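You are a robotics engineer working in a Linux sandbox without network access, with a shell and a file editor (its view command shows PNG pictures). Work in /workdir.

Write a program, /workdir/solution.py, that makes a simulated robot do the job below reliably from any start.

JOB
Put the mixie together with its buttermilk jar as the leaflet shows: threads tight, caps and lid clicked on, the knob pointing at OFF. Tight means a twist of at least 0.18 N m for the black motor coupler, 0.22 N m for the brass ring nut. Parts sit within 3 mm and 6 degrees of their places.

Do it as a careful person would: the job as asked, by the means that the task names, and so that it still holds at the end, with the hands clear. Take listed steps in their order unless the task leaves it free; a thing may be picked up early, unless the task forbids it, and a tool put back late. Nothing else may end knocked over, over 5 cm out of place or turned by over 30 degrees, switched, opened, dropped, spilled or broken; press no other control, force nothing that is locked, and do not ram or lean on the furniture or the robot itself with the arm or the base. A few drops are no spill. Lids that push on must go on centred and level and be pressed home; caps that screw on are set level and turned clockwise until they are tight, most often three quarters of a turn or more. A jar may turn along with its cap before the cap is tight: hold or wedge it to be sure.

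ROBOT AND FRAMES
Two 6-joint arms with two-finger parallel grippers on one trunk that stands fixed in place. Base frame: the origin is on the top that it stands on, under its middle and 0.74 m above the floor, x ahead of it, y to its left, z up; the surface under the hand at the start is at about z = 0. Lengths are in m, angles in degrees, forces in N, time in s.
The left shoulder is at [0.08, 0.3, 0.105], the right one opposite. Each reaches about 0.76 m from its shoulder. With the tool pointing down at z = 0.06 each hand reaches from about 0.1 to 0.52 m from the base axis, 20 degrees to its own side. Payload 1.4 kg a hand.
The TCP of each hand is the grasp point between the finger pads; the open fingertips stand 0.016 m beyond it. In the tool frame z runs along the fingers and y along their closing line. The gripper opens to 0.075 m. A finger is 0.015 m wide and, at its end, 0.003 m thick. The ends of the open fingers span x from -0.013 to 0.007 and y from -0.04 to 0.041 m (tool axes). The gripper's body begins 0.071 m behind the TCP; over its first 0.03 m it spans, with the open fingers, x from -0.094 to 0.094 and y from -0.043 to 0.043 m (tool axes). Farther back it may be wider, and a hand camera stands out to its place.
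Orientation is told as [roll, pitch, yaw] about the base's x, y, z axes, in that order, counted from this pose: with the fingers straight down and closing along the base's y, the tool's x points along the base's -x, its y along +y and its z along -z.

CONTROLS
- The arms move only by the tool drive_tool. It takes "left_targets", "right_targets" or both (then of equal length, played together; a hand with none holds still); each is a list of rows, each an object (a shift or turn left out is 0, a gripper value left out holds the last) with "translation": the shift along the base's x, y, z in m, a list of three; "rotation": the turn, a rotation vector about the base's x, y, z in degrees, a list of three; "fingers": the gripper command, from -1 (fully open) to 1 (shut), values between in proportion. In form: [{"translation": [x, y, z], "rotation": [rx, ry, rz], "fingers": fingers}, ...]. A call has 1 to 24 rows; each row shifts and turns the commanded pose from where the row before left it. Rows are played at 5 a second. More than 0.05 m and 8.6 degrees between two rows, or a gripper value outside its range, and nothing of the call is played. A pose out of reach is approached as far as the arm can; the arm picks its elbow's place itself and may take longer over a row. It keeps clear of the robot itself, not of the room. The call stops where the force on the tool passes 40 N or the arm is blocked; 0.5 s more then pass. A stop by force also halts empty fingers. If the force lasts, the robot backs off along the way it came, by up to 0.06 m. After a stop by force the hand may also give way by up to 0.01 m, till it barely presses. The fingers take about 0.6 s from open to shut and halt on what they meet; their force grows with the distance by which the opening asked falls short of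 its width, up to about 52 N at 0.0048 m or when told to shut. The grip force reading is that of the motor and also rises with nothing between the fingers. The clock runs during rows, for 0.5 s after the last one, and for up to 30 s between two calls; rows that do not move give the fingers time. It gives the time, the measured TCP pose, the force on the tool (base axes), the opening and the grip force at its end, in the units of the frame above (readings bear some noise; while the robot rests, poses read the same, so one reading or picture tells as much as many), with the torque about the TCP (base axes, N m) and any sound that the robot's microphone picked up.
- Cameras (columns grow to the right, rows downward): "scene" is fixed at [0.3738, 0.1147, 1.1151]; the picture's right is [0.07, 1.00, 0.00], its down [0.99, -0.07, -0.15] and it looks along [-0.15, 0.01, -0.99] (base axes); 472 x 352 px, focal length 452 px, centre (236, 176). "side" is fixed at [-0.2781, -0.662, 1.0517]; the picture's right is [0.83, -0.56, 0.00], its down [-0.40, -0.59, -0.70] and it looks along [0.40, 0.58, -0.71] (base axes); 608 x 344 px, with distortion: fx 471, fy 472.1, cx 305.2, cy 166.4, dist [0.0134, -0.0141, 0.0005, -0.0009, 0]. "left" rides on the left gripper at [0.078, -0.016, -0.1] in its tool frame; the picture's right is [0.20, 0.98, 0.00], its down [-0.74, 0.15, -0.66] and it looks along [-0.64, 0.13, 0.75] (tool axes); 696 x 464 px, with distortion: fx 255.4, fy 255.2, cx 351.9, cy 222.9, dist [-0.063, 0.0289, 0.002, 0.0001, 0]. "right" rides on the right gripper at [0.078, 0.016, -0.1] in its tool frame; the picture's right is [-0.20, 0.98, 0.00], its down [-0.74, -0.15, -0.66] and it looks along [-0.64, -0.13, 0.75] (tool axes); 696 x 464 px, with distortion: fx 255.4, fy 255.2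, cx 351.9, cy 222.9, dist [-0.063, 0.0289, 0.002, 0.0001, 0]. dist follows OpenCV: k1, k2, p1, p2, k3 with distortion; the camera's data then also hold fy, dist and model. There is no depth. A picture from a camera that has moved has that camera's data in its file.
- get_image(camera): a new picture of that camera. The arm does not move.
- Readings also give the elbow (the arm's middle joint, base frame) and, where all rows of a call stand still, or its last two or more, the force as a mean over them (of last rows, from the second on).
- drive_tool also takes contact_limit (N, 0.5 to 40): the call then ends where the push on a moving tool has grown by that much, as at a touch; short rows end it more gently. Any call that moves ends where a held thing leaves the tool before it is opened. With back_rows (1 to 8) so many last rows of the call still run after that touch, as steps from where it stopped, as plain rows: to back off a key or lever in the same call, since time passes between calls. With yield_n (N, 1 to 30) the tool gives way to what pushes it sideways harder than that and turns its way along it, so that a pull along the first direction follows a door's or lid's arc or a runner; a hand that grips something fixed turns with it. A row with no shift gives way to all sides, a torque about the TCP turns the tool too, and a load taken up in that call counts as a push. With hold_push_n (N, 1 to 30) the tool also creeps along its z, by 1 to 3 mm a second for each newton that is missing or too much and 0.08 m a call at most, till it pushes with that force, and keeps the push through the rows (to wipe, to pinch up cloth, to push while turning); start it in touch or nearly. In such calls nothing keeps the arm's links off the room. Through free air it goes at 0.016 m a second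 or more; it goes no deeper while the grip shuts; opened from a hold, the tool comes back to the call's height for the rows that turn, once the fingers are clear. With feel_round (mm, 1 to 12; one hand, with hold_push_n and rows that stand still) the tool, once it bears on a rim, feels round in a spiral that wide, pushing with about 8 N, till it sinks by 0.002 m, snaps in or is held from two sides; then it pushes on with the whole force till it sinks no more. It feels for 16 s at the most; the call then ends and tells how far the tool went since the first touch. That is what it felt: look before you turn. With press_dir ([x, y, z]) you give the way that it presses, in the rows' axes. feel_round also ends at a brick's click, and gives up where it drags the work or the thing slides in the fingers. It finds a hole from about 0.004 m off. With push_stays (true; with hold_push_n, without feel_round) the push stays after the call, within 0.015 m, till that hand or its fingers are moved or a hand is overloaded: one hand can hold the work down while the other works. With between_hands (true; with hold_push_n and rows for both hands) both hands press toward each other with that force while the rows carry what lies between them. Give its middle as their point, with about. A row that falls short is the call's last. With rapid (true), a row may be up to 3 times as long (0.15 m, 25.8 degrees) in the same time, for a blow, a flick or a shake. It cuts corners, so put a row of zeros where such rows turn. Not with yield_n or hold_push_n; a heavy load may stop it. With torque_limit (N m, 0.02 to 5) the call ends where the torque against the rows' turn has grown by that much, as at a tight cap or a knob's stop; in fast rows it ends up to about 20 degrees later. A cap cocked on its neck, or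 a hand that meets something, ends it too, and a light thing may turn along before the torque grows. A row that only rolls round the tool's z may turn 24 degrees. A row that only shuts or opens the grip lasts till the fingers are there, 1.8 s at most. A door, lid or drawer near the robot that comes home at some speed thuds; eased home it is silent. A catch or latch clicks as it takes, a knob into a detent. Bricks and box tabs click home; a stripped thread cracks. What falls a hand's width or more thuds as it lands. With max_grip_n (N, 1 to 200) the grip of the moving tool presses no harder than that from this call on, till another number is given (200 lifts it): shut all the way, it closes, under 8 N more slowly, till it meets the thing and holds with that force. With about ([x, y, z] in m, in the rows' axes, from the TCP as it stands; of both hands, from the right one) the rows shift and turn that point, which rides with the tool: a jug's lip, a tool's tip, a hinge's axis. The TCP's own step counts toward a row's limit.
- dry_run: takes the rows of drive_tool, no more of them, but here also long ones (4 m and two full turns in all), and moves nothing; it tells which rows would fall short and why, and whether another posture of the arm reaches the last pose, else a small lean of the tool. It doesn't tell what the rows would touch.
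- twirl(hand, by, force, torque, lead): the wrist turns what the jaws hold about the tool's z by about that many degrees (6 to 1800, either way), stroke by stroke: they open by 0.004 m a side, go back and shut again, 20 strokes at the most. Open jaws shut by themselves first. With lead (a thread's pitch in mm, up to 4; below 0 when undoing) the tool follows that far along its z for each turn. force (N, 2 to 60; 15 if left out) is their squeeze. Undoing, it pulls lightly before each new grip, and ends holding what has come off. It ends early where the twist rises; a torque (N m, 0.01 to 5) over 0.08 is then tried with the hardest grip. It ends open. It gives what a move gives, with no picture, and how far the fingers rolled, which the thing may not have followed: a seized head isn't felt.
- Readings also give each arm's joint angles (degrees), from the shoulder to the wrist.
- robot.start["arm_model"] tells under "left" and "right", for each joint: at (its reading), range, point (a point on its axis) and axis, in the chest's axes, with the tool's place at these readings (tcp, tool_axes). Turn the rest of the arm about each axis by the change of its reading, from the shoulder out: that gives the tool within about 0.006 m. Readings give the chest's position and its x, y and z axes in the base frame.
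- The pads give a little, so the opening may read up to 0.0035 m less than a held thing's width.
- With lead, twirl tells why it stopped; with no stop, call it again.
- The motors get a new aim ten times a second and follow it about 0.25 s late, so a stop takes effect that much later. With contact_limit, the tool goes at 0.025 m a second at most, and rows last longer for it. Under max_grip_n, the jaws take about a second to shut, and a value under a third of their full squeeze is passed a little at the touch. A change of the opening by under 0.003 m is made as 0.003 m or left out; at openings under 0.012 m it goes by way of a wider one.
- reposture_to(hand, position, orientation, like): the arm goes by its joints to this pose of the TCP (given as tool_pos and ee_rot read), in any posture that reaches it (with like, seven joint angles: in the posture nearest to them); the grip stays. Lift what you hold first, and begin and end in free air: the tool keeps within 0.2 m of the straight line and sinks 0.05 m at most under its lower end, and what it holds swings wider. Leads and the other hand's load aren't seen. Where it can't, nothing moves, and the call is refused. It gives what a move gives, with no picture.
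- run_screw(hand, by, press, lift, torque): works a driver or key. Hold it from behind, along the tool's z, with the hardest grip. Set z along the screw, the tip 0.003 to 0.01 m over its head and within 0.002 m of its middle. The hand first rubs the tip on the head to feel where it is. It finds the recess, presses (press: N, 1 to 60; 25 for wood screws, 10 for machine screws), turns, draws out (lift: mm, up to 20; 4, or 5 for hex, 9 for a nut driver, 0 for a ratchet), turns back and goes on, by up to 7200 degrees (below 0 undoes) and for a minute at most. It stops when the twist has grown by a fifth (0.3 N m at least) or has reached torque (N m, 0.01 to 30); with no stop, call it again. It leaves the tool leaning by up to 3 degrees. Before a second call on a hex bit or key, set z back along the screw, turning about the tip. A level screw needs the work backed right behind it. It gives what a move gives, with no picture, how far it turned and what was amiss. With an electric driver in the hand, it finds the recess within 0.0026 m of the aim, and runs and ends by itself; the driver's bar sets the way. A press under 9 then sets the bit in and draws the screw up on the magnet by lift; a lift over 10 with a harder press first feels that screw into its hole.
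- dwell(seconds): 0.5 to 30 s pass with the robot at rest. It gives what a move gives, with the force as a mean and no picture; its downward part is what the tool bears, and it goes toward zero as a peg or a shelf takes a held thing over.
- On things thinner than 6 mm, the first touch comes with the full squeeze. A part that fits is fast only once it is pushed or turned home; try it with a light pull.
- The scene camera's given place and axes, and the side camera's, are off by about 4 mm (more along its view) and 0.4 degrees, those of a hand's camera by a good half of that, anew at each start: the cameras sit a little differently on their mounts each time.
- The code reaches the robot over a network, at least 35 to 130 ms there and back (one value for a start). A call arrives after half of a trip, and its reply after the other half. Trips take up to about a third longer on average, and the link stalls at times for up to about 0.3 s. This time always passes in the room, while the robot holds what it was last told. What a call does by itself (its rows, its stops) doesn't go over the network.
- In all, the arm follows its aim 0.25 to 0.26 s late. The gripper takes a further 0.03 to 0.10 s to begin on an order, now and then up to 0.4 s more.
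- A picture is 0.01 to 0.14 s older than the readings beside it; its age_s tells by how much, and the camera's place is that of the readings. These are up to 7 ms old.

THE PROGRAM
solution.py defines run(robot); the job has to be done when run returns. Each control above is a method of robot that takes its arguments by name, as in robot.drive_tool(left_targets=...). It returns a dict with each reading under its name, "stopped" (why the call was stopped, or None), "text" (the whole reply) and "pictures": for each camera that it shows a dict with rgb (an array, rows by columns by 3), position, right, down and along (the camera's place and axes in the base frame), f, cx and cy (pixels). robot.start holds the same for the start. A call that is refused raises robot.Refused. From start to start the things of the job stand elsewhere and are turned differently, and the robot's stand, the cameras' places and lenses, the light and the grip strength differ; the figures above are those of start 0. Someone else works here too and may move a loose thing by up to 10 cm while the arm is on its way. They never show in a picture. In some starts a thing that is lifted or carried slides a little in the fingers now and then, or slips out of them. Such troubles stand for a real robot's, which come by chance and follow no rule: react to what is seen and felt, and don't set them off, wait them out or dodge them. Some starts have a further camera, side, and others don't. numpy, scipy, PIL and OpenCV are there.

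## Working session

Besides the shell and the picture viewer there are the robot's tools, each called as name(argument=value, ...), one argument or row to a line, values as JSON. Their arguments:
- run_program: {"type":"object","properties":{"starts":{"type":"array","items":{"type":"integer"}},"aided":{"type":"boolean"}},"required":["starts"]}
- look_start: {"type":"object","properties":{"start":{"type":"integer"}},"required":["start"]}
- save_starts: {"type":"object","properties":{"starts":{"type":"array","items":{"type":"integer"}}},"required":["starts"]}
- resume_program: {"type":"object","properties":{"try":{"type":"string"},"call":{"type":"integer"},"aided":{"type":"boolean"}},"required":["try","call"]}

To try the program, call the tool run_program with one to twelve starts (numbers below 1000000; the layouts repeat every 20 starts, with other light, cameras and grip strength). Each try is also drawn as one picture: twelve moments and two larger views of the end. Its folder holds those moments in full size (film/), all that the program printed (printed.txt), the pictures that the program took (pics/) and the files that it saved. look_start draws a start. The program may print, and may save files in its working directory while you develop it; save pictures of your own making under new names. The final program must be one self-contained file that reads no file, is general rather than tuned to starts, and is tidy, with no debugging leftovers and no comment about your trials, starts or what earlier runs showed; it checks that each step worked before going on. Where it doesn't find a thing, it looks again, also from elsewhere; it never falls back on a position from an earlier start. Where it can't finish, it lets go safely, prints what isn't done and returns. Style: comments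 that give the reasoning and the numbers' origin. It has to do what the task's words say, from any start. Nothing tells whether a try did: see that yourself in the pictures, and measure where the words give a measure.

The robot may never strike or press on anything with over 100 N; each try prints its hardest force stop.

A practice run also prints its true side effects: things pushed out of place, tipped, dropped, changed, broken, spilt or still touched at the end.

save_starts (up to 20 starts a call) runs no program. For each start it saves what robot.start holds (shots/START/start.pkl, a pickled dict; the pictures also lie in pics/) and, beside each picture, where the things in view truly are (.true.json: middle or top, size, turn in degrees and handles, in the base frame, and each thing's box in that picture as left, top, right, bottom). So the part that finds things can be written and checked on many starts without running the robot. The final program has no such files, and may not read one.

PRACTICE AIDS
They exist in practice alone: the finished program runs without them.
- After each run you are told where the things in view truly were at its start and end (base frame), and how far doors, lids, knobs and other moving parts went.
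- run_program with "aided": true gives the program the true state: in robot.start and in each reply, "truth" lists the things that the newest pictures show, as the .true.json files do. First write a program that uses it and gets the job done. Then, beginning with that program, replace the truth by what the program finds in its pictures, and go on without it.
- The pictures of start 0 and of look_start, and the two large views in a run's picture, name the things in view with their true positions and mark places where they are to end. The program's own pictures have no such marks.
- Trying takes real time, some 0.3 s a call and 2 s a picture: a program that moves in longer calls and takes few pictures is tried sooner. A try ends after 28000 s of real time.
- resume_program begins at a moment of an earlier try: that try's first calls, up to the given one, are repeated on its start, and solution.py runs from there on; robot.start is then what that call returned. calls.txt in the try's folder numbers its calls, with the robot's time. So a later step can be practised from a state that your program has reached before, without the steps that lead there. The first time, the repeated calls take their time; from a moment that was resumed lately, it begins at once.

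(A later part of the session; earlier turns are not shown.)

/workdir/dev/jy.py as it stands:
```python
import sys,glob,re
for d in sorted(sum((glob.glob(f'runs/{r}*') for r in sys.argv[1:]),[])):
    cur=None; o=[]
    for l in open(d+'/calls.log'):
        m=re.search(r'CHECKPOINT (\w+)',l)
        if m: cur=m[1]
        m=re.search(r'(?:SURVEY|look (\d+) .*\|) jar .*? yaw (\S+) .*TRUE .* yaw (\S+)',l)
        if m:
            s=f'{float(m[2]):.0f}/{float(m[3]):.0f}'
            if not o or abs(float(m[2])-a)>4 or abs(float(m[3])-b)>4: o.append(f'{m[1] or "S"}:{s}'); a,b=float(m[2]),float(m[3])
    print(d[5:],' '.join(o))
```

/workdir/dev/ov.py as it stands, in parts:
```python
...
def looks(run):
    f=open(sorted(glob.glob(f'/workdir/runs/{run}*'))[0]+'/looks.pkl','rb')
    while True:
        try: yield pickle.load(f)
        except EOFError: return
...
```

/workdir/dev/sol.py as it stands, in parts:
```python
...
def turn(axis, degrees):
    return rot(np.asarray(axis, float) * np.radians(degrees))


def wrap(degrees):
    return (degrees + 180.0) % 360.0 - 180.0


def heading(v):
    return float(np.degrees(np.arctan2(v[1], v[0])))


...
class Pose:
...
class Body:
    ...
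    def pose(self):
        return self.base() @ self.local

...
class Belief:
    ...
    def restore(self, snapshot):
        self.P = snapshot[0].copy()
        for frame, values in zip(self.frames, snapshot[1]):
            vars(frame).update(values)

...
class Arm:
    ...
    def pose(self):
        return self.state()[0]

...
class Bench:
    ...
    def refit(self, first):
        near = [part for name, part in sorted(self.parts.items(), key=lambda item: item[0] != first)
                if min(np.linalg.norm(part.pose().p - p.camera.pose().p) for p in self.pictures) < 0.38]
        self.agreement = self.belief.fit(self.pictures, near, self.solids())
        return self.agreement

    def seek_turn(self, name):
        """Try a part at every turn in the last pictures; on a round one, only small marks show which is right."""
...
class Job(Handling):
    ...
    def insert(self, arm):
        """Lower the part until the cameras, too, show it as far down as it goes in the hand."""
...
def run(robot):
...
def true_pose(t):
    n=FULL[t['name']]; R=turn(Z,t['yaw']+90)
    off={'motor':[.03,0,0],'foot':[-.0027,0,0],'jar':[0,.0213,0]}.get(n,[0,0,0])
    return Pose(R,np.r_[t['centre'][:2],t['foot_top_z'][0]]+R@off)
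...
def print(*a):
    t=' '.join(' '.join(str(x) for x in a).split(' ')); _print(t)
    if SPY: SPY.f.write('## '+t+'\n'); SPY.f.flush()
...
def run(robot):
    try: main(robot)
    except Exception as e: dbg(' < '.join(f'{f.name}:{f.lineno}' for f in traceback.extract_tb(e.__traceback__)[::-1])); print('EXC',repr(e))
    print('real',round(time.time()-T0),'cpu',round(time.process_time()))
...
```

```bash
cd /workdir && cat src/p3_belief.py | sed -n 1,242p
```

```text
# ---------------------------------------------------------------- what is where
# One Kalman filter holds the arms' errors, the camera mounts and the poses of all parts. Every
# picture corrects it by the edges of the known shapes, so the arms are calibrated as they work.

def spread(shift_mm, turn_degrees):
    """Six standard deviations; each argument is one number or three."""
    return np.r_[np.broadcast_to(shift_mm, 3) * MM, np.radians(np.broadcast_to(turn_degrees, 3))]


def lever(axes, origin, point):
    """How `point` moves and turns when a frame at `origin` is nudged along and about `axes`."""
    return np.block([[axes, -skew(point - origin) @ axes], [np.zeros((3, 3)), axes]])


class Body:
    """A frame with shapes that rides on its parent, or on the table if it has none."""

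    def __init__(self, belief, name, shapes, parent, local, sd):
        self.belief, self.name, self.parent, self.local = belief, name, parent, local
        self.shapes = [s if isinstance(s, tuple) else (s, Pose()) for s in shapes]
        self.index = belief.add(self, sd)

    def base(self):
        return self.parent.pose() if self.parent else Pose()

    def pose(self):
        return self.base() @ self.local

    def jacobian(self, point):
        J = self.parent.jacobian(point) if self.parent else np.zeros((6, len(self.belief.P)))
        J[:, self.index] = lever(self.base().R, self.pose().p, point)
        return J

    def correct(self, d):
        self.local = self.local.nudged(d)

    def attach(self, parent):
        """Change the parent; the pose and all that is known about it stay."""
        pose = self.pose()
        before = self.jacobian(pose.p)
        self.parent = parent
        self.local = self.base().inv() @ pose
        after = self.jacobian(pose.p)
        own = after[:, self.index].copy()
        after[:, self.index] = 0
        F = np.eye(len(self.belief.P))
        F[self.index] = np.linalg.solve(own, before - after)
        self.belief.P = F @ self.belief.P @ F.T

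    def loosen(self, sd):
        """The body may have moved by this much (parent's axes)."""
        self.belief.P[self.index, self.index] += np.diag(sd ** 2)

    def reset(self, parent, local, sd):
        self.parent, self.local = parent, local
        self.belief.P[self.index] = 0
        self.belief.P[:, self.index] = 0
        self.loosen(sd)

    def expect(self, local, sd):
        """Take in that the body rests at this local pose, to within sd."""
        H = np.eye(len(self.belief.P))[self.index]
        self.belief.update(H, local.minus(self.local), np.diag(sd ** 2))

    def hides(self, eye, points, grow):
        hidden = np.zeros(len(points), bool)
        pose = self.pose()
        for shape, offset in self.shapes:
            if not isinstance(shape, Lines):
                back = (pose @ offset).inv()
                hidden |= shape.hides(back(eye), back(points), grow)
        return hidden


class Outline:
    """The visible edge points of one body in one picture."""

    def __init__(self, body, picture, points, tangents):
        camera = picture.camera.pose()
        self.body, self.picture, self.points = body, picture, points
        q = camera.inv()(points)
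        self.uv = picture.project(q)
        per_metre = np.stack([(picture.project(q + 1e-5 * axis) - self.uv) / 1e-5 for axis in camera.R], -1)
        along = unit(np.einsum('nij,nj->ni', per_metre, tangents))
        self.normal = np.c_[-along[:, 1], along[:, 0]]
        middle = points.mean(0)
        # Pixel motion for a nudge of the body against the camera, and that nudge for each state.
        self.flow = np.concatenate([per_metre, np.cross((points - middle)[:, None], per_metre)], -1)
        self.G = body.jacobian(middle) - picture.camera.jacobian(middle)
        # Blur and small errors of the shapes shift a whole outline, most of all in depth.
        sight = middle - camera.p
        pixel = np.linalg.norm(sight) / picture.focal[0]
        size = np.sqrt(((points - middle) ** 2).sum(1).mean())
        self.floor = np.diag(np.r_[[0.15 * pixel] * 3, [0.3 * pixel / size] * 3] ** 2)
        self.floor[:3, :3] += np.outer(sight, sight) * (0.25 * pixel / size) ** 2

    def measure(self, reach):
        """Distance in pixels from each point to the nearest clear edge, and that edge's weight."""
        s = np.arange(-reach - 1, reach + 1.01, 0.5)
        across = self.uv[:, None] + s[:, None] * self.normal[:, None]
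        along = (self.normal[:, ::-1] * [1, -1])[:, None]
        colour = sum(self.picture.sample(across + k * along) for k in (-1, 0, 1)) / 3
        slope = np.linalg.norm((colour[:, 2:] - colour[:, :-2]) @ OPPONENT, axis=-1)
        contrast = (slope / (colour[:, 1:-1].mean(-1) + 20))[:, 1:-1]
        peak = (slope[:, 1:-1] >= slope[:, 2:]) & (slope[:, 1:-1] > slope[:, :-2])
        strength = peak * contrast ** 2 / (contrast ** 2 + 0.06 ** 2)
        k = (strength * np.exp(-0.5 * (s[2:-2] / (0.6 * reach)) ** 2)).argmax(1)
        i = np.arange(len(k))
        a, b, c = slope[i, k], slope[i, k + 1], slope[i, k + 2]
        weight = strength[i, k]
        return np.where(weight > 0, s[k + 2] + 0.25 * (a - c) / np.minimum(a - 2 * b + c, -1e-6), 0), weight

    def agreement(self):
        distance, weight = self.measure(2)
        return float(np.mean(weight * (np.abs(distance) < 1)))

    def score(self, nudges):
        """Mean edge strength under the outline for each of many nudges."""
        pick = slice(None, None, 1 + len(self.uv) // 90)
        uv = self.uv[pick] + np.einsum('nij,kj->kni', self.flow[pick], nudges)
        return self.picture.edge_strength(uv, self.normal[pick]).mean(1)


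class Belief:
    def __init__(self):
        self.P = np.zeros((0, 0))
        self.frames = []
        self.random = np.random.default_rng(0)

    def add(self, frame, sd):
        n = len(self.P)
        self.P = block_diag(self.P, np.diag(np.asarray(sd) ** 2))
        self.frames.append(frame)
        return slice(n, len(self.P))

    def correct(self, d):
        for frame in self.frames:
            frame.correct(d[frame.index])

    def snapshot(self):
        return self.P.copy(), [dict(vars(frame)) for frame in self.frames]

    def restore(self, snapshot):
        self.P = snapshot[0].copy()
        for frame, values in zip(self.frames, snapshot[1]):
            vars(frame).update(values)

    def update(self, H, residual, noise):
        K = np.linalg.solve(H @ self.P @ H.T + noise, H @ self.P).T
        self.correct(K @ residual)
        self.shrink(K, H)

    def shrink(self, K, H):
        P = self.P - K @ (H @ self.P)
        self.P = (P + P.T) / 2

    def outlines(self, picture, bodies, solids, margin=5):
        camera = picture.camera.pose()
        rows = [np.zeros((0, 7))]
        for k, body in enumerate(bodies):
            pose = body.pose()
            for shape, offset in body.shapes:
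                frame = pose @ offset
                eye = frame.inv()(camera.p)
                if not isinstance(shape, Convex):
                    points, tangents, _ = shape.edges(eye, 2.5 * np.linalg.norm(eye) / picture.focal[0])
                    rows.append(np.c_[frame(points), tangents @ frame.R.T, np.full(len(points), k)])
        rows = np.vstack(rows)
        rows = rows[picture.inside(camera.inv()(rows[:, :3]), margin)]
        for solid in solids:
            # Keep 1.5 mm away from the outline of another body, whose own edge would mislead.
            own = rows[:, 6] == (bodies.index(solid) if solid in bodies else -1)
            hidden = solid.hides(camera.p, rows[:, :3], 1.5 * MM)
            hidden[own] = solid.name != 'finger' and solid.hides(camera.p, rows[own, :3], 0.0)
            rows = rows[~hidden]
        groups = [(body, rows[rows[:, 6] == k]) for k, body in enumerate(bodies)]
        return [Outline(body, picture, r[:, :3], r[:, 3:6]) for body, r in groups if len(r) >= 10]

    def search(self, outlines):
        """Sample the present uncertainty for the state that lays the outlines on edges."""
        G = np.vstack([o.G for o in outlines])
        pixels = block_diag(*[np.linalg.qr(o.flow.reshape(-1, 6) / np.sqrt(len(o.uv)), mode='r') for o in outlines])
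        values, vectors = np.linalg.eigh(pixels @ G @ self.P @ G.T @ pixels.T)
        wide = values > 1.0
        if not wide.any():
            return np.zeros(len(self.P))
        modes = self.P @ G.T @ pixels.T @ vectors[:, wide] / np.sqrt(values[wide])
        nudges = (G @ modes).reshape(len(outlines), 6, -1)
        best = np.zeros((1, wide.sum()))
        cov = np.eye(wide.sum())
        for count in (2500, 1000, 600, 400, 400, 400) if values.max() > 9 else (400, 300, 200):
            tries = best[self.random.integers(len(best), size=count)]
            tries = np.vstack([best, tries + self.random.normal(size=tries.shape) @ np.linalg.cholesky(cov).T])
            score = sum(np.sqrt(len(o.uv)) * o.score(tries @ n.T) for o, n in zip(outlines, nudges))
            order = np.argsort(0.04 * (tries ** 2).sum(1) - score)
            best = tries[order[:6]]
            cov = 0.4 * np.atleast_2d(np.cov(tries[order[:25]].T)) + np.diag(0.2 / values[wide])
        return modes @ best[0]

    def fit(self, pictures, bodies, solids):
        """Correct the state by these pictures; tells how well each body's outline agrees (0 to 1)."""
        def outlines(skip=()):
            return [o for p in pictures for o in self.outlines(p, bodies + p.fingers, solids)
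                    if (o.body, o.picture) not in skip]

        seen = outlines()
        if not seen:
            return {}
        moved = self.search(seen)
        self.correct(moved)
        agreement, poor = {}, []
        for reach in (4, 2.5, 2):
            seen = outlines(poor)
            if reach == 2:
                agreement = {(o.body, o.picture): (o.agreement(), len(o.uv)) for o in seen}
                poor = [key for key, (a, _) in agreement.items() if a < 0.3]
                seen = [o for o in seen if (o.body, o.picture) not in poor]
            if not seen:
                self.correct(-moved)
                return {}
            edges = [(np.einsum('ni,nij->nj', o.normal, o.flow),) + o.measure(reach) for o in seen]
            step = np.zeros(len(self.P))
            for _ in range(3):
                H, z, noise = [], [], []
                for o, (A, distance, weight) in zip(seen, edges):
                    w = np.sqrt(weight / (1 + ((distance - A @ (o.G @ step)) / (0.3 * reach)) ** 2))
                    Q, S = np.linalg.qr(A * w[:, None])
                    H.append(S @ o.G)
                    z.append(Q.T @ (w * distance))
                    noise.append(0.8 * np.eye(6) + S @ o.floor @ S.T)
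                H = np.vstack(H)
                K = np.linalg.solve(H @ self.P @ H.T + block_diag(*noise), H @ self.P).T
                step = K @ (np.hstack(z) + H @ moved) - moved
            self.correct(step)
            moved = moved + step
        self.shrink(K, H)
        result = {}
        for (body, _), pair in agreement.items():
            result.setdefault(body.name, []).append(pair)
        return {name: float(np.average([a for a, _ in v], weights=[n for _, n in v])) for name, v in result.items()}
```

```bash
cd /workdir && python3 dev/jy.py 029 030 | cut -c1-200; cat dev/harness.py
```

```text
029_start120 4:-1/0 368:4/5
029_start121 4:-8/-5 405:6/10 436:10/10 459:6/5
029_start124 6:8/8 421:0/0
029_start125 4:-1/-2 636:-6/-5
029_start126 4:1/-1
029_start127 4:-8/-11
029_start128 4:10/9 382:4/2
029_start133 6:8/4 417:3/5
029_start135 4:6/1 405:2/1 415:7/5
029_start136 4:7/8
029_start138 4:-7/-5 400:4/7
029_start139 4:-3/-4 388:12/12
030_start133 6:8/4 397:4/4
030_start135 4:6/1 S:2/1 388:-2/2 390:7/10 420:11/11 555:6/5
030_start142 4:8/3 367:3/3 379:-6/-3 402:-2/-2 423:-6/-6
030_start143 4:-4/-1 S:0/-1 363:3/4
030_start145 6:-2/-2 517:-8/-7
030_start148 4:10/9 406:4/2
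030_start149 4:3/5 531:-1/-1
030_start150 4:3/1 500:9/8
030_start151 4:5/0 S:0/0 507:-6/-7
030_start152 4:87/4 354:91/4 366:8/-79 505:10/-84 505:-84/-84 540:10/10
030_start154 4:7/7 525:0/1
030_start157 4:-0/-3 397:1/2 548:-2/-3


# ======== DEV HARNESS
import pickle, time, zlib, base64, os, traceback, sys, io
np.set_printoptions(suppress=True, linewidth=200, precision=1)
FULL = {'mixie motor':'motor','grey drip shield':'shield','jar spindle':'spindle','black jar foot':'foot','red seal':'seal','steel mixie jar':'jar','orange spacer':'spacer','wavy whipper':'whipper','black motor coupler':'coupler','brass ring nut':'nut','blue spindle cap':'cap','white jar lid':'lid','red lid stopper':'stopper','speed knob':'knob'}
def true_pose(t):
    n=FULL[t['name']]; R=turn(Z,t['yaw']+90)
    off={'motor':[.03,0,0],'foot':[-.0027,0,0],'jar':[0,.0213,0]}.get(n,[0,0,0])
    return Pose(R,np.r_[t['centre'][:2],t['foot_top_z'][0]]+R@off)
STD=('mean force','time','tool_pos','ee_rot','wrist_force','ft_torque','finger_gap','grip_force','joint angles','elbow','chest','joints allow')
class Spy:
    def __init__(s,r): s.r=r; s.start=r.start; s.Refused=r.Refused; s.n=0; s.saved=-1; s.truth={}; s.note(r.start); s.f=open('calls.log','w'); s.t=0
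    def note(s,o):
        for t in o.get('truth') or []:
            if t['name'] in FULL: s.truth[FULL[t['name']]]=t
    def __getattr__(s,name):
        def f(**kw):
            o=getattr(s.r,name)(**kw); s.n+=1; s.note(o)
            if name=='get_image': s.last=o['pictures'][kw['camera']]; s.f.write(f"{s.n} image {kw['camera']}\n"); return o
            h=kw.get('hand') or ('right' if 'right_targets' in kw else 'left'); rows=kw.get(h+'_targets',[]); s.t=o.get('time',s.t)
            tr=sum((np.array(r.get('translation',[0,0,0])) for r in rows),np.zeros(3))*1e3; ro=sum((np.array(r.get('rotation',[0,0,0])) for r in rows),np.zeros(3))
            ex=' | '.join(l for l in o['text'].split('\n') if not any(k in l.split(':')[0] for k in STD))
            s.line=f"{s.n} t{o.get('time')} {name[:5]} {h[0]} n{len(rows)} {tr} {ro} { {k:v for k,v in kw.items() if 'targets' not in k} or ''} {[round(r['fingers'],2) for r in rows if 'fingers' in r] or ''} -> {np.array(o.get(h+'_tool_pos',0))*1e3} {o.get(h+'_ee_rot')} F{o.get(h+'_wrist_force')} T{o.get(h+'_ft_torque')} g{o.get(h+'_finger_gap',0)*1e3:.1f}/{o.get(h+'_grip_force')} {ex}"
            s.line=' '.join(s.line.split()).replace('[ ','[').replace(' ]',']').replace(', ',' ')
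            s.f.write(s.line+'\n'); s.f.flush()
            return o
        return f
_print=print
def print(*a):
    t=' '.join(' '.join(str(x) for x in a).split(' ')); _print(t)
    if SPY: SPY.f.write('## '+t+'\n'); SPY.f.flush()
def dbg(*a):
    if SPY: SPY.f.write('#  '+' '.join(' '.join(str(x) for x in a).split())+'\n'); SPY.f.flush()
    else: _print(*a)
SPY=None
class _P(pickle.Pickler):
    def persistent_id(s,o):
        if isinstance(o,type) and globals().get(o.__name__) is o and o.__module__==__name__: return o.__name__
        if isinstance(o,Spy): return 'SPY'
        if isinstance(o,Picture): return 'NONE'
NONE=None
class _U(pickle.Unpickler):
    def persistent_load(s,k): return globals()[k]
def dumps(o):
    f=io.BytesIO(); _P(f).dump(o); return zlib.compress(f.getvalue(),1)
def loads(b): return _U(io.BytesIO(zlib.decompress(b))).load()
def tilt(p): return np.degrees(p.R[:2,2])
def show(b,n):
    p=b.parts[n].pose(); s=f'{n} {p.p*1e3} tilt{tilt(p)} yaw {heading(p.R[:,0]):.1f}'
    if 'motor' in b.parts and n!='motor' and p.p[2]>.035: s+=f" rel {(b.parts['motor'].pose().inv()@p).p*1e3}"
    t=SPY.truth.get(n) if SPY else None
    if t: s+=f" TRUE {true_pose(t).p*1e3} top {t['foot_top_z'][1]*1e3:.0f} tilt {t['tilt']} yaw {wrap(t['yaw']+90)}"
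    return s
_snap=Bench.snap
def snap(s,arm):
    p=_snap(s,arm); d=dict(SPY.last); d['rgb']=cv2.imencode('.png',d['rgb'])[1].tobytes(); p.raw=(arm.side,d); return p
Bench.snap=snap
_fit=Belief.fit
def fit(s,pictures,bodies,solids,*a,**k):
    if not SPY or s is not BENCH.belief: return _fit(s,pictures,bodies,solids,*a,**k)
    new=SPY.saved!=SPY.n; SPY.saved=SPY.n; pre=new and dumps(BENCH); t=time.process_time()
    r=_fit(s,pictures,bodies,solids,*a,**k)
    with open('looks.pkl','ab') as f: new and pickle.dump(dict(n=SPY.n,pre=pre,pics=[p.raw for p in pictures],names=[b.name for b in bodies],truth=dict(SPY.truth)),f)
    dbg('look' if new else 'relook',SPY.n,f'{time.process_time()-t:.1f}s',' '.join(f'{n[:4]}:{v:.2f}' for n,v in r.items()),'|',show(BENCH,bodies[0].name) if bodies else '')
    return r
Belief.fit=fit
def checkpoint(b,tag):
    open(f'state_{SPY.n}.bin','wb').write(dumps((b,SPY.truth,SPY.n))); dbg('CHECKPOINT',tag,SPY.n,'t',SPY.t,'real',round(time.time()-T0))
def begin(robot,cls):
    global SPY,BENCH,T0
    T0=time.time(); SPY=Spy(robot)
    if STATE:
        BENCH,tr,SPY.n=loads(base64.b64decode(STATE)); SPY.truth={**tr,**SPY.truth}; BENCH.__class__=cls; refresh(BENCH); BENCH.pictures=[]; BENCH.agreement={}
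    else: BENCH=cls(SPY)
    return BENCH
def _add(b,n,pose,sd): b.parts[n]=Body(b.belief,n,SHAPES[n],None,pose,sd)
Bench.add=_add
_run=run
def run(robot):
    try: main(robot)
    except Exception as e: dbg(' < '.join(f'{f.name}:{f.lineno}' for f in traceback.extract_tb(e.__traceback__)[::-1])); print('EXC',repr(e))
    print('real',round(time.time()-T0),'cpu',round(time.process_time()))
def refresh(b):
    b.robot=SPY
    for a in b.arms: a.sign=1 if a.side=='left' else -1
    b.trust=getattr(b,'trust',dict.fromkeys(SHAPES,1.0)); b.clicks=getattr(b,'clicks',int(vars(b).get('clicked',0))); b.attempt=getattr(b,'attempt',0)
    for a in b.arms: a.shut=getattr(a,'shut',bool(a.held)); a.hand.shapes=[(s,Pose()) for s in HAND]
    for n,p in b.parts.items(): p.shapes=[s if isinstance(s,tuple) else (s,Pose()) for s in SHAPES[n]]
```

```bash
cd /workdir && grep -n "sight jar\|adopt jar\|CHECKPOINT jar\|TURN" runs/030_start152/calls.log | head -20; grep -n "^#  look" runs/030_start152/calls.log | grep "| jar" | cut -c1-200 | head -20; python3 dev/ov.py 030_start152 4,6,8 jar 130 p; 
```

```text
6:#  sight jar 1.43 [391.7 467.5 0.8] 90 []
7:#  adopt jar
14:#  sight jar 1.38 [397.5 452.3 4.7] -4 []
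27:#  sight jar 0.92 [389.2 455.3 4.2] 3 []
37:#  sight jar 0.98 [393.1 456.1 2. ] 3 []
531:#  TURN 0.0 37
576:#  TURN 0.0 17
725:#  CHECKPOINT jar 347 t 624.0 real 925
733:#  TURN 0.0 37
814:#  CHECKPOINT jar over 390 t 704.9 real 1026
826:#  CHECKPOINT jar down 396 t 712.4 real 1038
1013:#  TURN -94.5 30
1041:#  CHECKPOINT jar 524 t 950.6 real 1485
1064:#  CHECKPOINT jar over 536 t 979.0 real 1532
1072:#  CHECKPOINT jar down 540 t 982.0 real 1546
1145:#  TURN 0.0 36
1165:#  TURN 0.0 44
1718:#  TURN 0.0 39
10:#  look 4 0.1s jar:0.79 knob:0.90 fing:0.91 | jar [398.5 460.3 3.4] tilt[ 0. -0.1] yaw 86.6 TRUE [397.5 464.2 4. ] top 72 tilt 0 yaw 4.0
21:#  look 6 0.2s jar:0.75 foot:0.83 spac:0.79 seal:0.79 fing:0.94 | jar [395.5 458.6 3. ] tilt[ 0. -0.] yaw 89.6 TRUE [397.5 464.2 4. ] top 72 tilt 0 yaw 4.0
29:#  look 8 0.1s jar:0.62 knob:0.84 spac:0.90 seal:0.93 fing:0.90 | jar [394.6 459.2 2.6] tilt[ 0.2 -0.1] yaw 90.0 TRUE [397.5 464.2 4. ] top 72 tilt 0 yaw 4.0
740:#  look 354 0.1s jar:0.71 fing:0.92 | jar [393. 464.5 3.7] tilt[ 0.2 -0. ] yaw 90.4 TRUE [397.5 464.2 4. ] top 72 tilt 0 yaw 4.0
744:#  look 356 0.1s jar:0.69 fing:0.89 | jar [393.1 464.5 3.7] tilt[ 0.2 -0. ] yaw 90.4 TRUE [397.5 464.2 4. ] top 72 tilt 0 yaw 4.0
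748:#  look 358 0.1s jar:0.61 knob:0.82 fing:0.84 | jar [393.2 464.4 3.7] tilt[ 0.2 -0. ] yaw 90.4 TRUE [397.5 464.2 4. ] top 72 tilt 0 yaw 4.0
756:#  look 363 0.1s jar:0.58 knob:0.91 fing:0.59 | jar [389.3 465.4 28.5] tilt[ 2.2 -2.2] yaw 90.5 TRUE [394.9 464.3 26. ] top 99 tilt 2 yaw 3.0
762:#  look 366 0.2s jar:0.59 foot:0.85 seal:0.88 moto:0.82 fing:0.72 | jar [340.2 99.7 215. ] tilt[-5.4 6.4] yaw 8.2 rel [ 0.4 -6. 215.1] TRUE [339.9 105.1 202. ] top 293 tilt 8 yaw -79.0
769:#  look 370 0.5s jar:0.47 foot:0.71 seal:0.86 lid:0.59 moto:0.84 whip:0.88 nut:0.49 fing:0.76 spac:0.90 spin:0.03 | jar [340.1 99.6 215.2] tilt[-5.4 6.5] yaw 9.9 rel [ 0.3 -6.1 215.3] TRUE [339.9 
774:#  look 373 0.5s jar:0.58 foot:0.75 lid:0.83 moto:0.84 whip:0.88 nut:0.65 spin:0.62 fing:0.75 spac:0.86 seal:0.69 | jar [338.3 104. 168.9] tilt[-0.1 0.7] yaw 8.1 rel [ -0.8 -1.8 169. ] TRUE [342. 
785:#  look 378 0.5s jar:0.67 foot:0.74 lid:0.80 moto:0.84 whip:0.86 nut:0.71 spin:0.53 fing:0.74 spac:0.85 seal:0.55 | jar [339. 104.3 168.2] tilt[ 0.6 -0.1] yaw 7.5 rel [ -0.1 -1.4 168.3] TRUE [342.
800:#  look 385 0.5s jar:0.67 foot:0.75 lid:0.81 moto:0.85 whip:0.86 nut:0.77 spin:0.83 fing:0.74 spac:0.85 seal:0.91 | jar [339.5 106.4 168.4] tilt[ 0.3 -0.1] yaw 7.9 rel [ 0.6 0.5 168.5] TRUE [343. 
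811:#  look 390 0.5s jar:0.66 foot:0.75 lid:0.78 moto:0.87 whip:0.84 nut:0.73 spin:0.68 fing:0.74 spac:0.85 seal:0.80 | jar [339.9 104.7 169.2] tilt[0.1 0.1] yaw 7.6 rel [ 0.8 -1.2 169.3] TRUE [343. 1
824:#  look 396 0.5s jar:0.68 foot:0.77 lid:0.84 moto:0.81 whip:0.85 nut:0.83 spin:0.48 fing:0.74 spac:0.81 | jar [338.9 104.4 150.5] tilt[0.3 0.2] yaw 7.6 rel [ -0.1 -1.2 150.6] TRUE [342. 106.3 150.
831:#  look 400 0.4s jar:0.59 foot:0.67 lid:0.81 moto:0.80 whip:0.85 nut:0.85 spin:0.45 fing:0.75 spac:0.80 | jar [338.7 104.4 149.1] tilt[ 0.1 -0.3] yaw 7.5 rel [ -0.3 -1.3 149.3] TRUE [342. 105.3 14
1012:#  look 505 0.4s jar:0.68 foot:0.79 spac:0.76 lid:0.78 moto:0.80 nut:0.84 spin:0.73 fing:0.57 | jar [338.8 105.2 148. ] tilt[ 0.2 -0.2] yaw 10.5 rel [ -0.1 -0.4 148.2] TRUE [342.2 106.2 148. ] to
1047:#  look 527 0.1s jar:0.77 foot:0.88 moto:0.70 nut:0.93 spin:0.89 fing:0.66 | jar [338.3 105.2 148.8] tilt[0.5 0.2] yaw -81.1 rel [ -0.7 -0.4 149. ] TRUE [343. 107.3 148. ] top 216 tilt 0 yaw -81.
1051:#  look 529 0.1s jar:0.76 foot:0.87 moto:0.75 nut:0.91 spin:0.81 fing:0.65 | jar [338.4 105.1 148.8] tilt[0.5 0.2] yaw -81.1 rel [ -0.6 -0.4 148.9] TRUE [343. 107.3 148. ] top 216 tilt 0 yaw -81.
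1055:#  look 531 0.1s jar:0.68 foot:0.79 moto:0.70 spin:0.81 fing:0.66 | jar [338.4 105.1 148.8] tilt[0.5 0.2] yaw -81.1 rel [ -0.6 -0.4 148.9] TRUE [343. 107.3 148. ] top 216 tilt 0 yaw -81.0
1070:#  look 540 0.5s jar:0.72 foot:0.55 lid:0.85 moto:0.84 whip:0.84 spin:0.41 fing:0.75 spac:0.77 | jar [338.3 106.7 149. ] tilt[-0.8 -0.5] yaw 10.0 rel [ -0.5 1.1 149.2] TRUE [341.3 108. 146. ] top
```

View /workdir/pics/o.png

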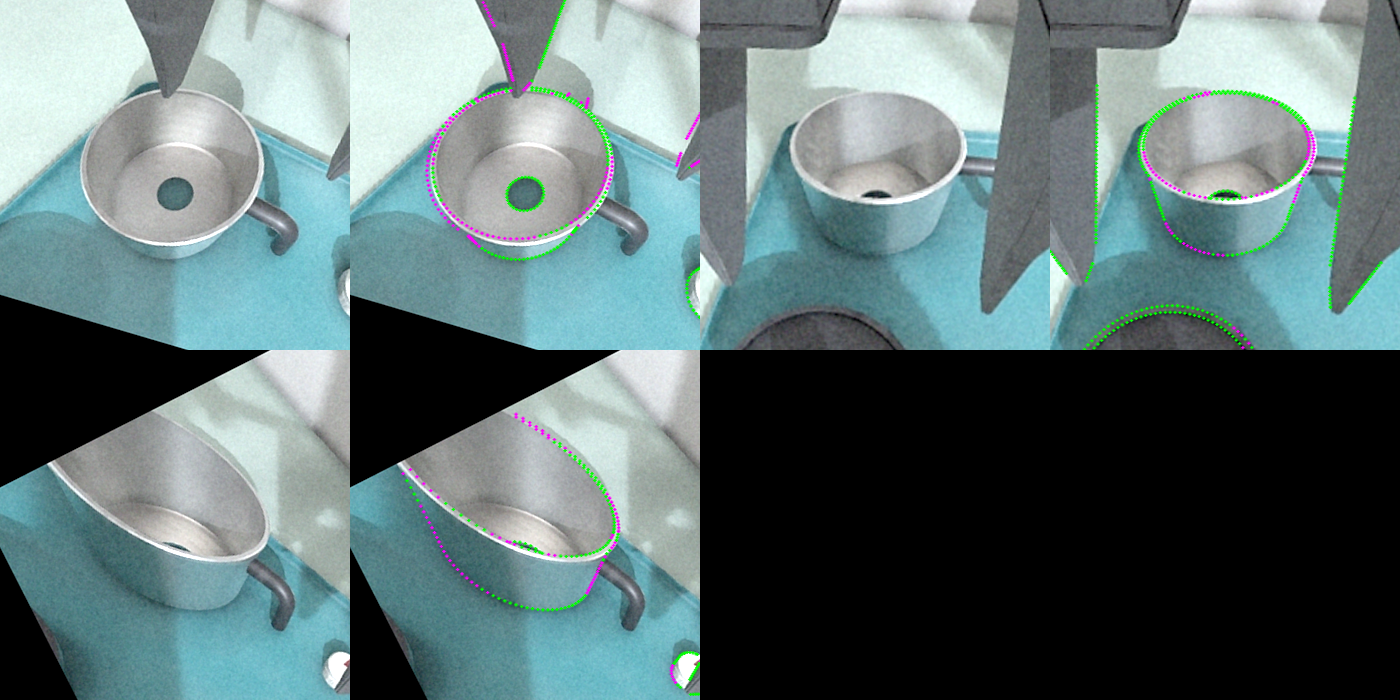

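```bash
cd /workdir && cat > dev/st.py <<'EOF'
"""st.py NAME RUNS: seek_turn on every look of the part's own step, from the believed heading and from a wrong one"""
import sys; sys.path.insert(0,'/workdir/dev')
from ov import *
import re
from multiprocessing import Pool
name=sys.argv[1]
sol.dbg=lambda *a: LOG.append(a)
LOG=[]
def job(run):
    L=open(f'/workdir/runs/{run}/calls.log').read()
    cps=[(int(n),t) for t,n in re.findall(r'CHECKPOINT ([a-z ]+?) (\d+) t',L)]
    out=[]
    for e in looks(run):
        tag=[t for n,t in cps if n<=e['n']]
        if e['names'][:1]!=[name] or not tag or tag[-1].split()[0]!=name: continue
        true=heading(true_pose(e['truth'][name]).R[:,0]); r=[]
        for wrong in (0,100):
            b,pics=restore(e); b.pictures=pics; p=b.parts[name]; p.local=p.local@Pose(turn(Z,wrong)); b.refit(name); LOG.clear(); b.seek_turn(name)
            r.append(wrap(heading(p.pose().R[:,0])-true))
        sc=[a[2] for a in LOG if a[0]=='TURN'][-1]
        out.append(f"{'T' if p.parent is None else 'H' if p.parent in b.arms else 'M'}{len(pics)}:{r[0]:.0f}"+(f'({sc})' if abs(r[1]-r[0])<4 else f'/{r[1]:.0f}!'))
    return run[4:]+' '+' '.join(out[:16])
runs=sorted(sum((glob.glob(f'/workdir/runs/{r}*') for r in sys.argv[2:]),[])); runs=[r.split('/')[-1] for r in runs]
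for s in Pool(2).imap(job,runs): print(s,flush=True)
EOF
cp solution.py /tmp/final_keep.py; LC_ALL=C; cat src/p*.py dev/harness.py > dev/sol.py; export OMP_NUM_THREADS=1 OPENBLAS_NUM_THREADS=1; time timeout 570 python3 dev/st.py jar 030
```

```text
Traceback (most recent call last):
  File "/workdir/dev/st.py", line 24, in <module>
    for s in Pool(2).imap(job,runs): print(s,flush=True)
                                     ~~~~~^^^^^^^^^^^^^^
TypeError: print() got an unexpected keyword argument 'flush'

real	1m29.986s
user	2m56.743s
sys	0m0.432s
```

```bash
cd /workdir; sed -i 's/print(s,flush=True)/sol._print(s,flush=True)/' dev/st.py; export OMP_NUM_THREADS=1 OPENBLAS_NUM_THREADS=1; time timeout 570 python3 dev/st.py jar 030
```

```text
start133 T1:-0/102! T1:-0/100! T1:-0/100! H1:-1/99! T1:-1/99! T1:-1/99! T1:-1/99! H1:0/100! H1:1/101! H2:-0(24) H2:-1(27) H2:-0(27) H2:-0(34)
start135 T1:-0/101! T1:-0/100! T1:-0/100! H1:-4/99! H1:-3/96! H2:1(22) H2:0(31) H2:0(27) H2:0(29) H2:1(26) M2:1(26) M1:1(11) M1:0/100! M1:0/100! H2:0(15)
start142 T1:0/102! T1:0/100! T1:-0/100! H1:-8/100! H1:-3/96! H2:0(24) H2:1(15) H2:0(13) H2:0(14) M2:1(14) M1:0(18) M1:0(14) M1:0/100! H2:0(26)
start143 T1:0/101! T1:0/100! T1:0/100! H1:-2/99! H1:-1/99! H2:1(28) H2:0(32) H2:-0(31) H2:0(28)
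start145 T1:1/100! T1:1/101! T1:1/101! H1:0/101! H1:0/100! H2:1(18) H2:1(32) H2:1(31) H2:1(28)
start148 T1:0/100! T1:0/98! T1:0/98! H1:1/101! H1:2/102! H2:1(21) H2:1(17) H2:1(16) H2:1(20)
start149 T1:-1/100! T1:-0/100! T1:-1/100! H1:-1/100! H1:-1/98! H2:0(20) H2:-0(29) H2:-0(26) H2:-0(29) H2:0(30)
start150 T1:0/100! T1:0/100! T1:0/100! H1:0/100! H1:1/100! H2:-1/100! H2:1/-158! H2:0/99! H2:0/99!
start151 T1:0/101! T1:0/100! T1:0/100! H1:-2/100! H1:-2/98! H2:0(20) H2:1(31) H2:0(27) H2:1(30)
start152 T1:0(27) T1:-0(30) T1:0(25) H1:2(25) H1:1(21) H2:-0(19) H2:0(32) H2:1(42) H2:0(43) H2:0(45) H2:-0(47) M1:0(27) M1:0(25) M1:-0(21) H2:0(33)
start154 T1:-0/100! T1:-0/100! T1:0/100! H1:-0/100! H1:0/100! H2:0(18) H2:-1(28) H2:-1(20) H2:-0(25)
real	9m30.007s
user	0m0.247s
sys	0m0.056s
```

```bash
cd /workdir && for s in 203 207 208 205 202; do echo == $s; cat runs/031_start$s/printed.txt; done; ls runs/031_start203 runs/031_start203/film; ls runs/031_start203/pics | wc -l;  ls runs/031_start203/pics | head; sed -n 1,5p runs/031_start203/calls.txt | cut -c1-300
```

```text
== 203
jar: the jar was moved
nut: the jar has left its place
nut: no hand can bring the jar to its place
nut: no hand can bring the jar to its place
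nut: no hand can bring the jar to its place
nut: no hand can bring the jar to its place
nut: no hand can bring the jar to its place
nut: no hand can bring the jar to its place
nut: no hand can bring the jar to its place
Not done: nut, spacer, whipper, cap, lid, stopper, knob (no hand can bring the jar to its place).
== 207
nut: the jar has left its place
The mixie is put together.
== 208
nut: something is in the right hand's way
nut: the jar has left its place
The mixie is put together.
== 205
whipper: the whipper was moved
The mixie is put together.
== 202
The mixie is put together.
runs/031_start203:
calls.txt
film
film.png
pics
printed.txt
solution.py

runs/031_start203/film:
00_0s.png
01_47s.png
02_86s.png
03_125s.png
04_180s.png
05_261s.png
06_368s.png
07_522s.png
08_717s.png
09_845s.png
10_994s.png
11_1112s.png
378
000_left.json
000_left.png
000_right.json
000_right.png
000_scene.json
000_scene.png
000_side.json
000_side.png
004_left.json
004_left.png
1 1.4 s drive_tool
2 2.8 s drive_tool
3 4.8 s drive_tool
4 4.8 s get_image
5 8.3 s drive_tool
```

```bash
cd /workdir && cat > dev/cs.py <<'EOF'
"""cs.py RUN t0 t1 [step]: contact sheet of the program's pictures between two robot times"""
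import sys,glob,cv2,numpy as np,os
d=glob.glob(f'/workdir/runs/{sys.argv[1]}*')[0]
T={int(l.split()[0]):float(l.split()[1]) for l in open(d+'/calls.txt') if l[0].isdigit()}
fs=sorted((int(os.path.basename(f).split('_')[0]),f) for f in glob.glob(d+'/pics/*.png'))
fs=[(n,f) for n,f in fs if float(sys.argv[2])<=T.get(n,-1)<=float(sys.argv[3])][::int((sys.argv+[1])[4])][:24]
t=[]
for n,f in fs:
    im=cv2.resize(cv2.imread(f),(348,232),interpolation=cv2.INTER_AREA); im=(255*(im/255)**.7).astype(np.uint8)
    cv2.putText(im,f'{os.path.basename(f)[:-4]} {T[n]:.0f}s',(3,225),0,.5,(0,255,255),1); t.append(im)
t+=[t[0]*0]*(-len(t)%4)
cv2.imwrite('/workdir/pics/o.png',np.vstack([np.hstack(t[i:i+4]) for i in range(0,len(t),4)]))
EOF
python3 dev/cs.py 031_start203 630 800
```

```text
(no output)
```

View /workdir/pics/o.png

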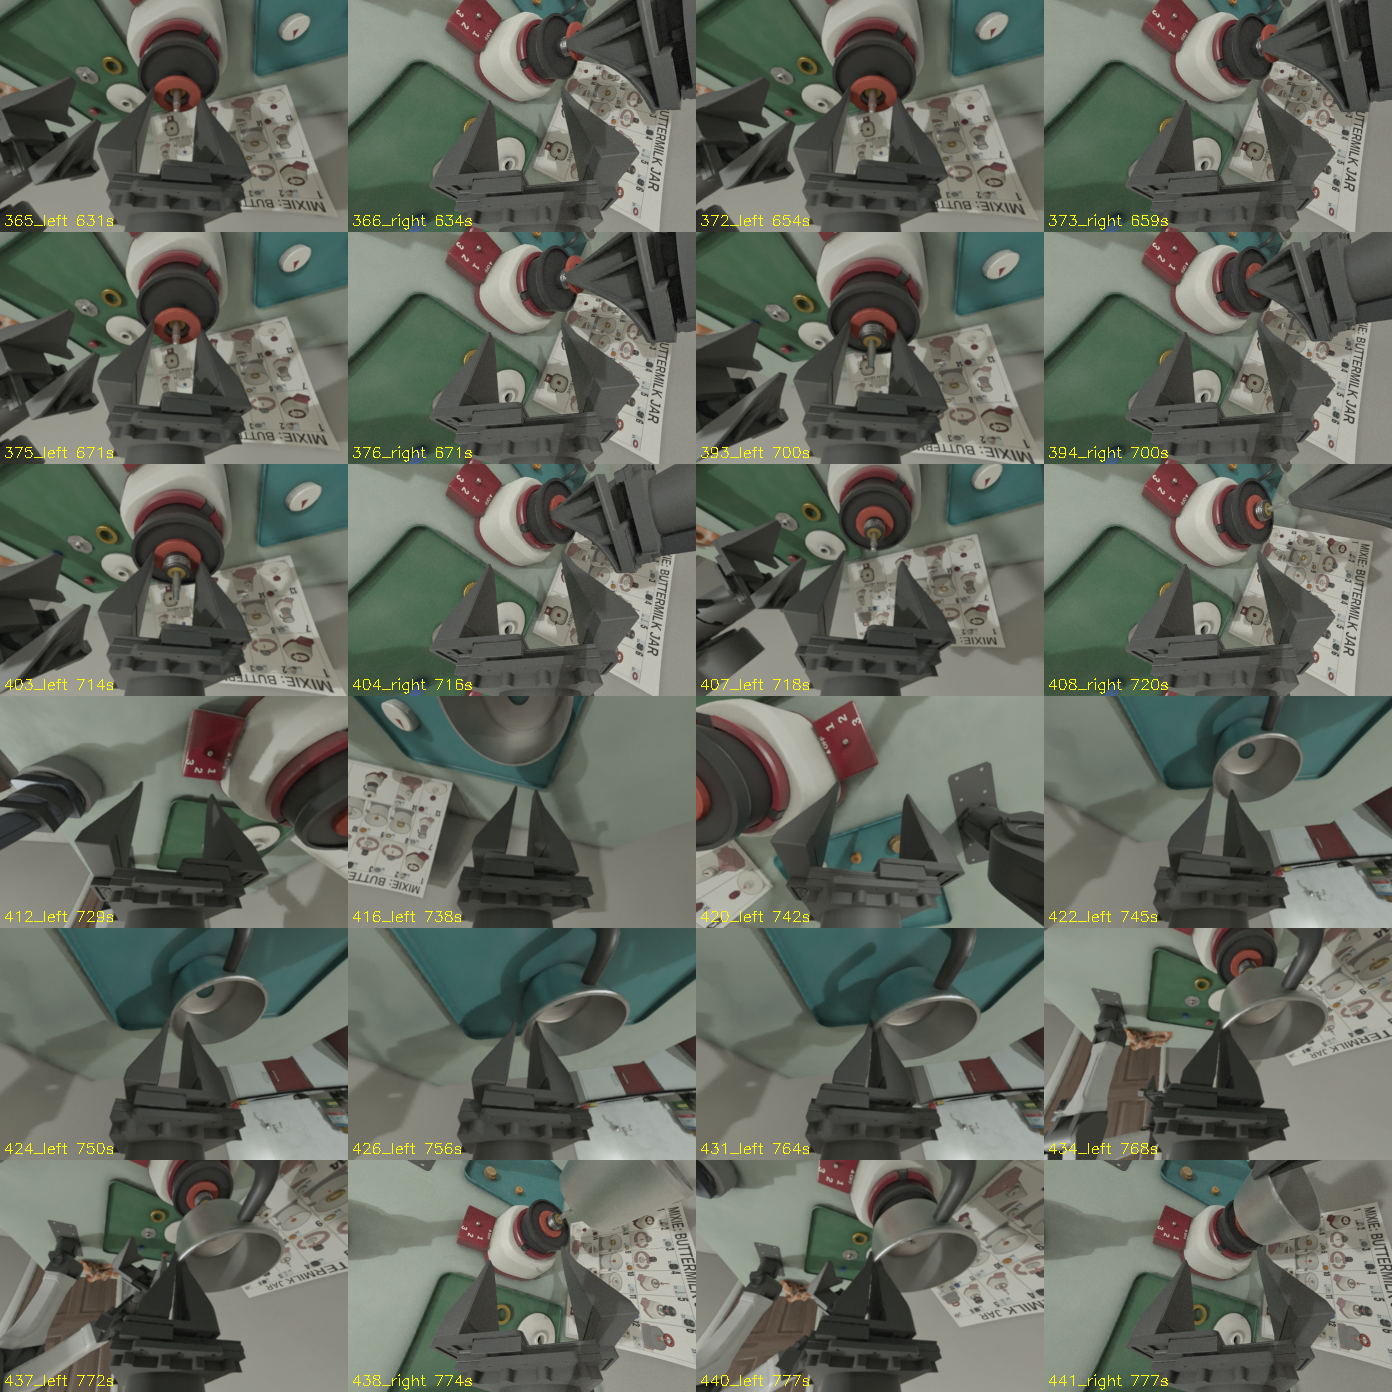

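```bash
cd /workdir; python3 dev/cs.py 031_start207 680 1080 5; cp pics/o.png pics/o1.png;  python3 dev/cs.py 031_start208 680 1080 5
```

```text
(no output)
```

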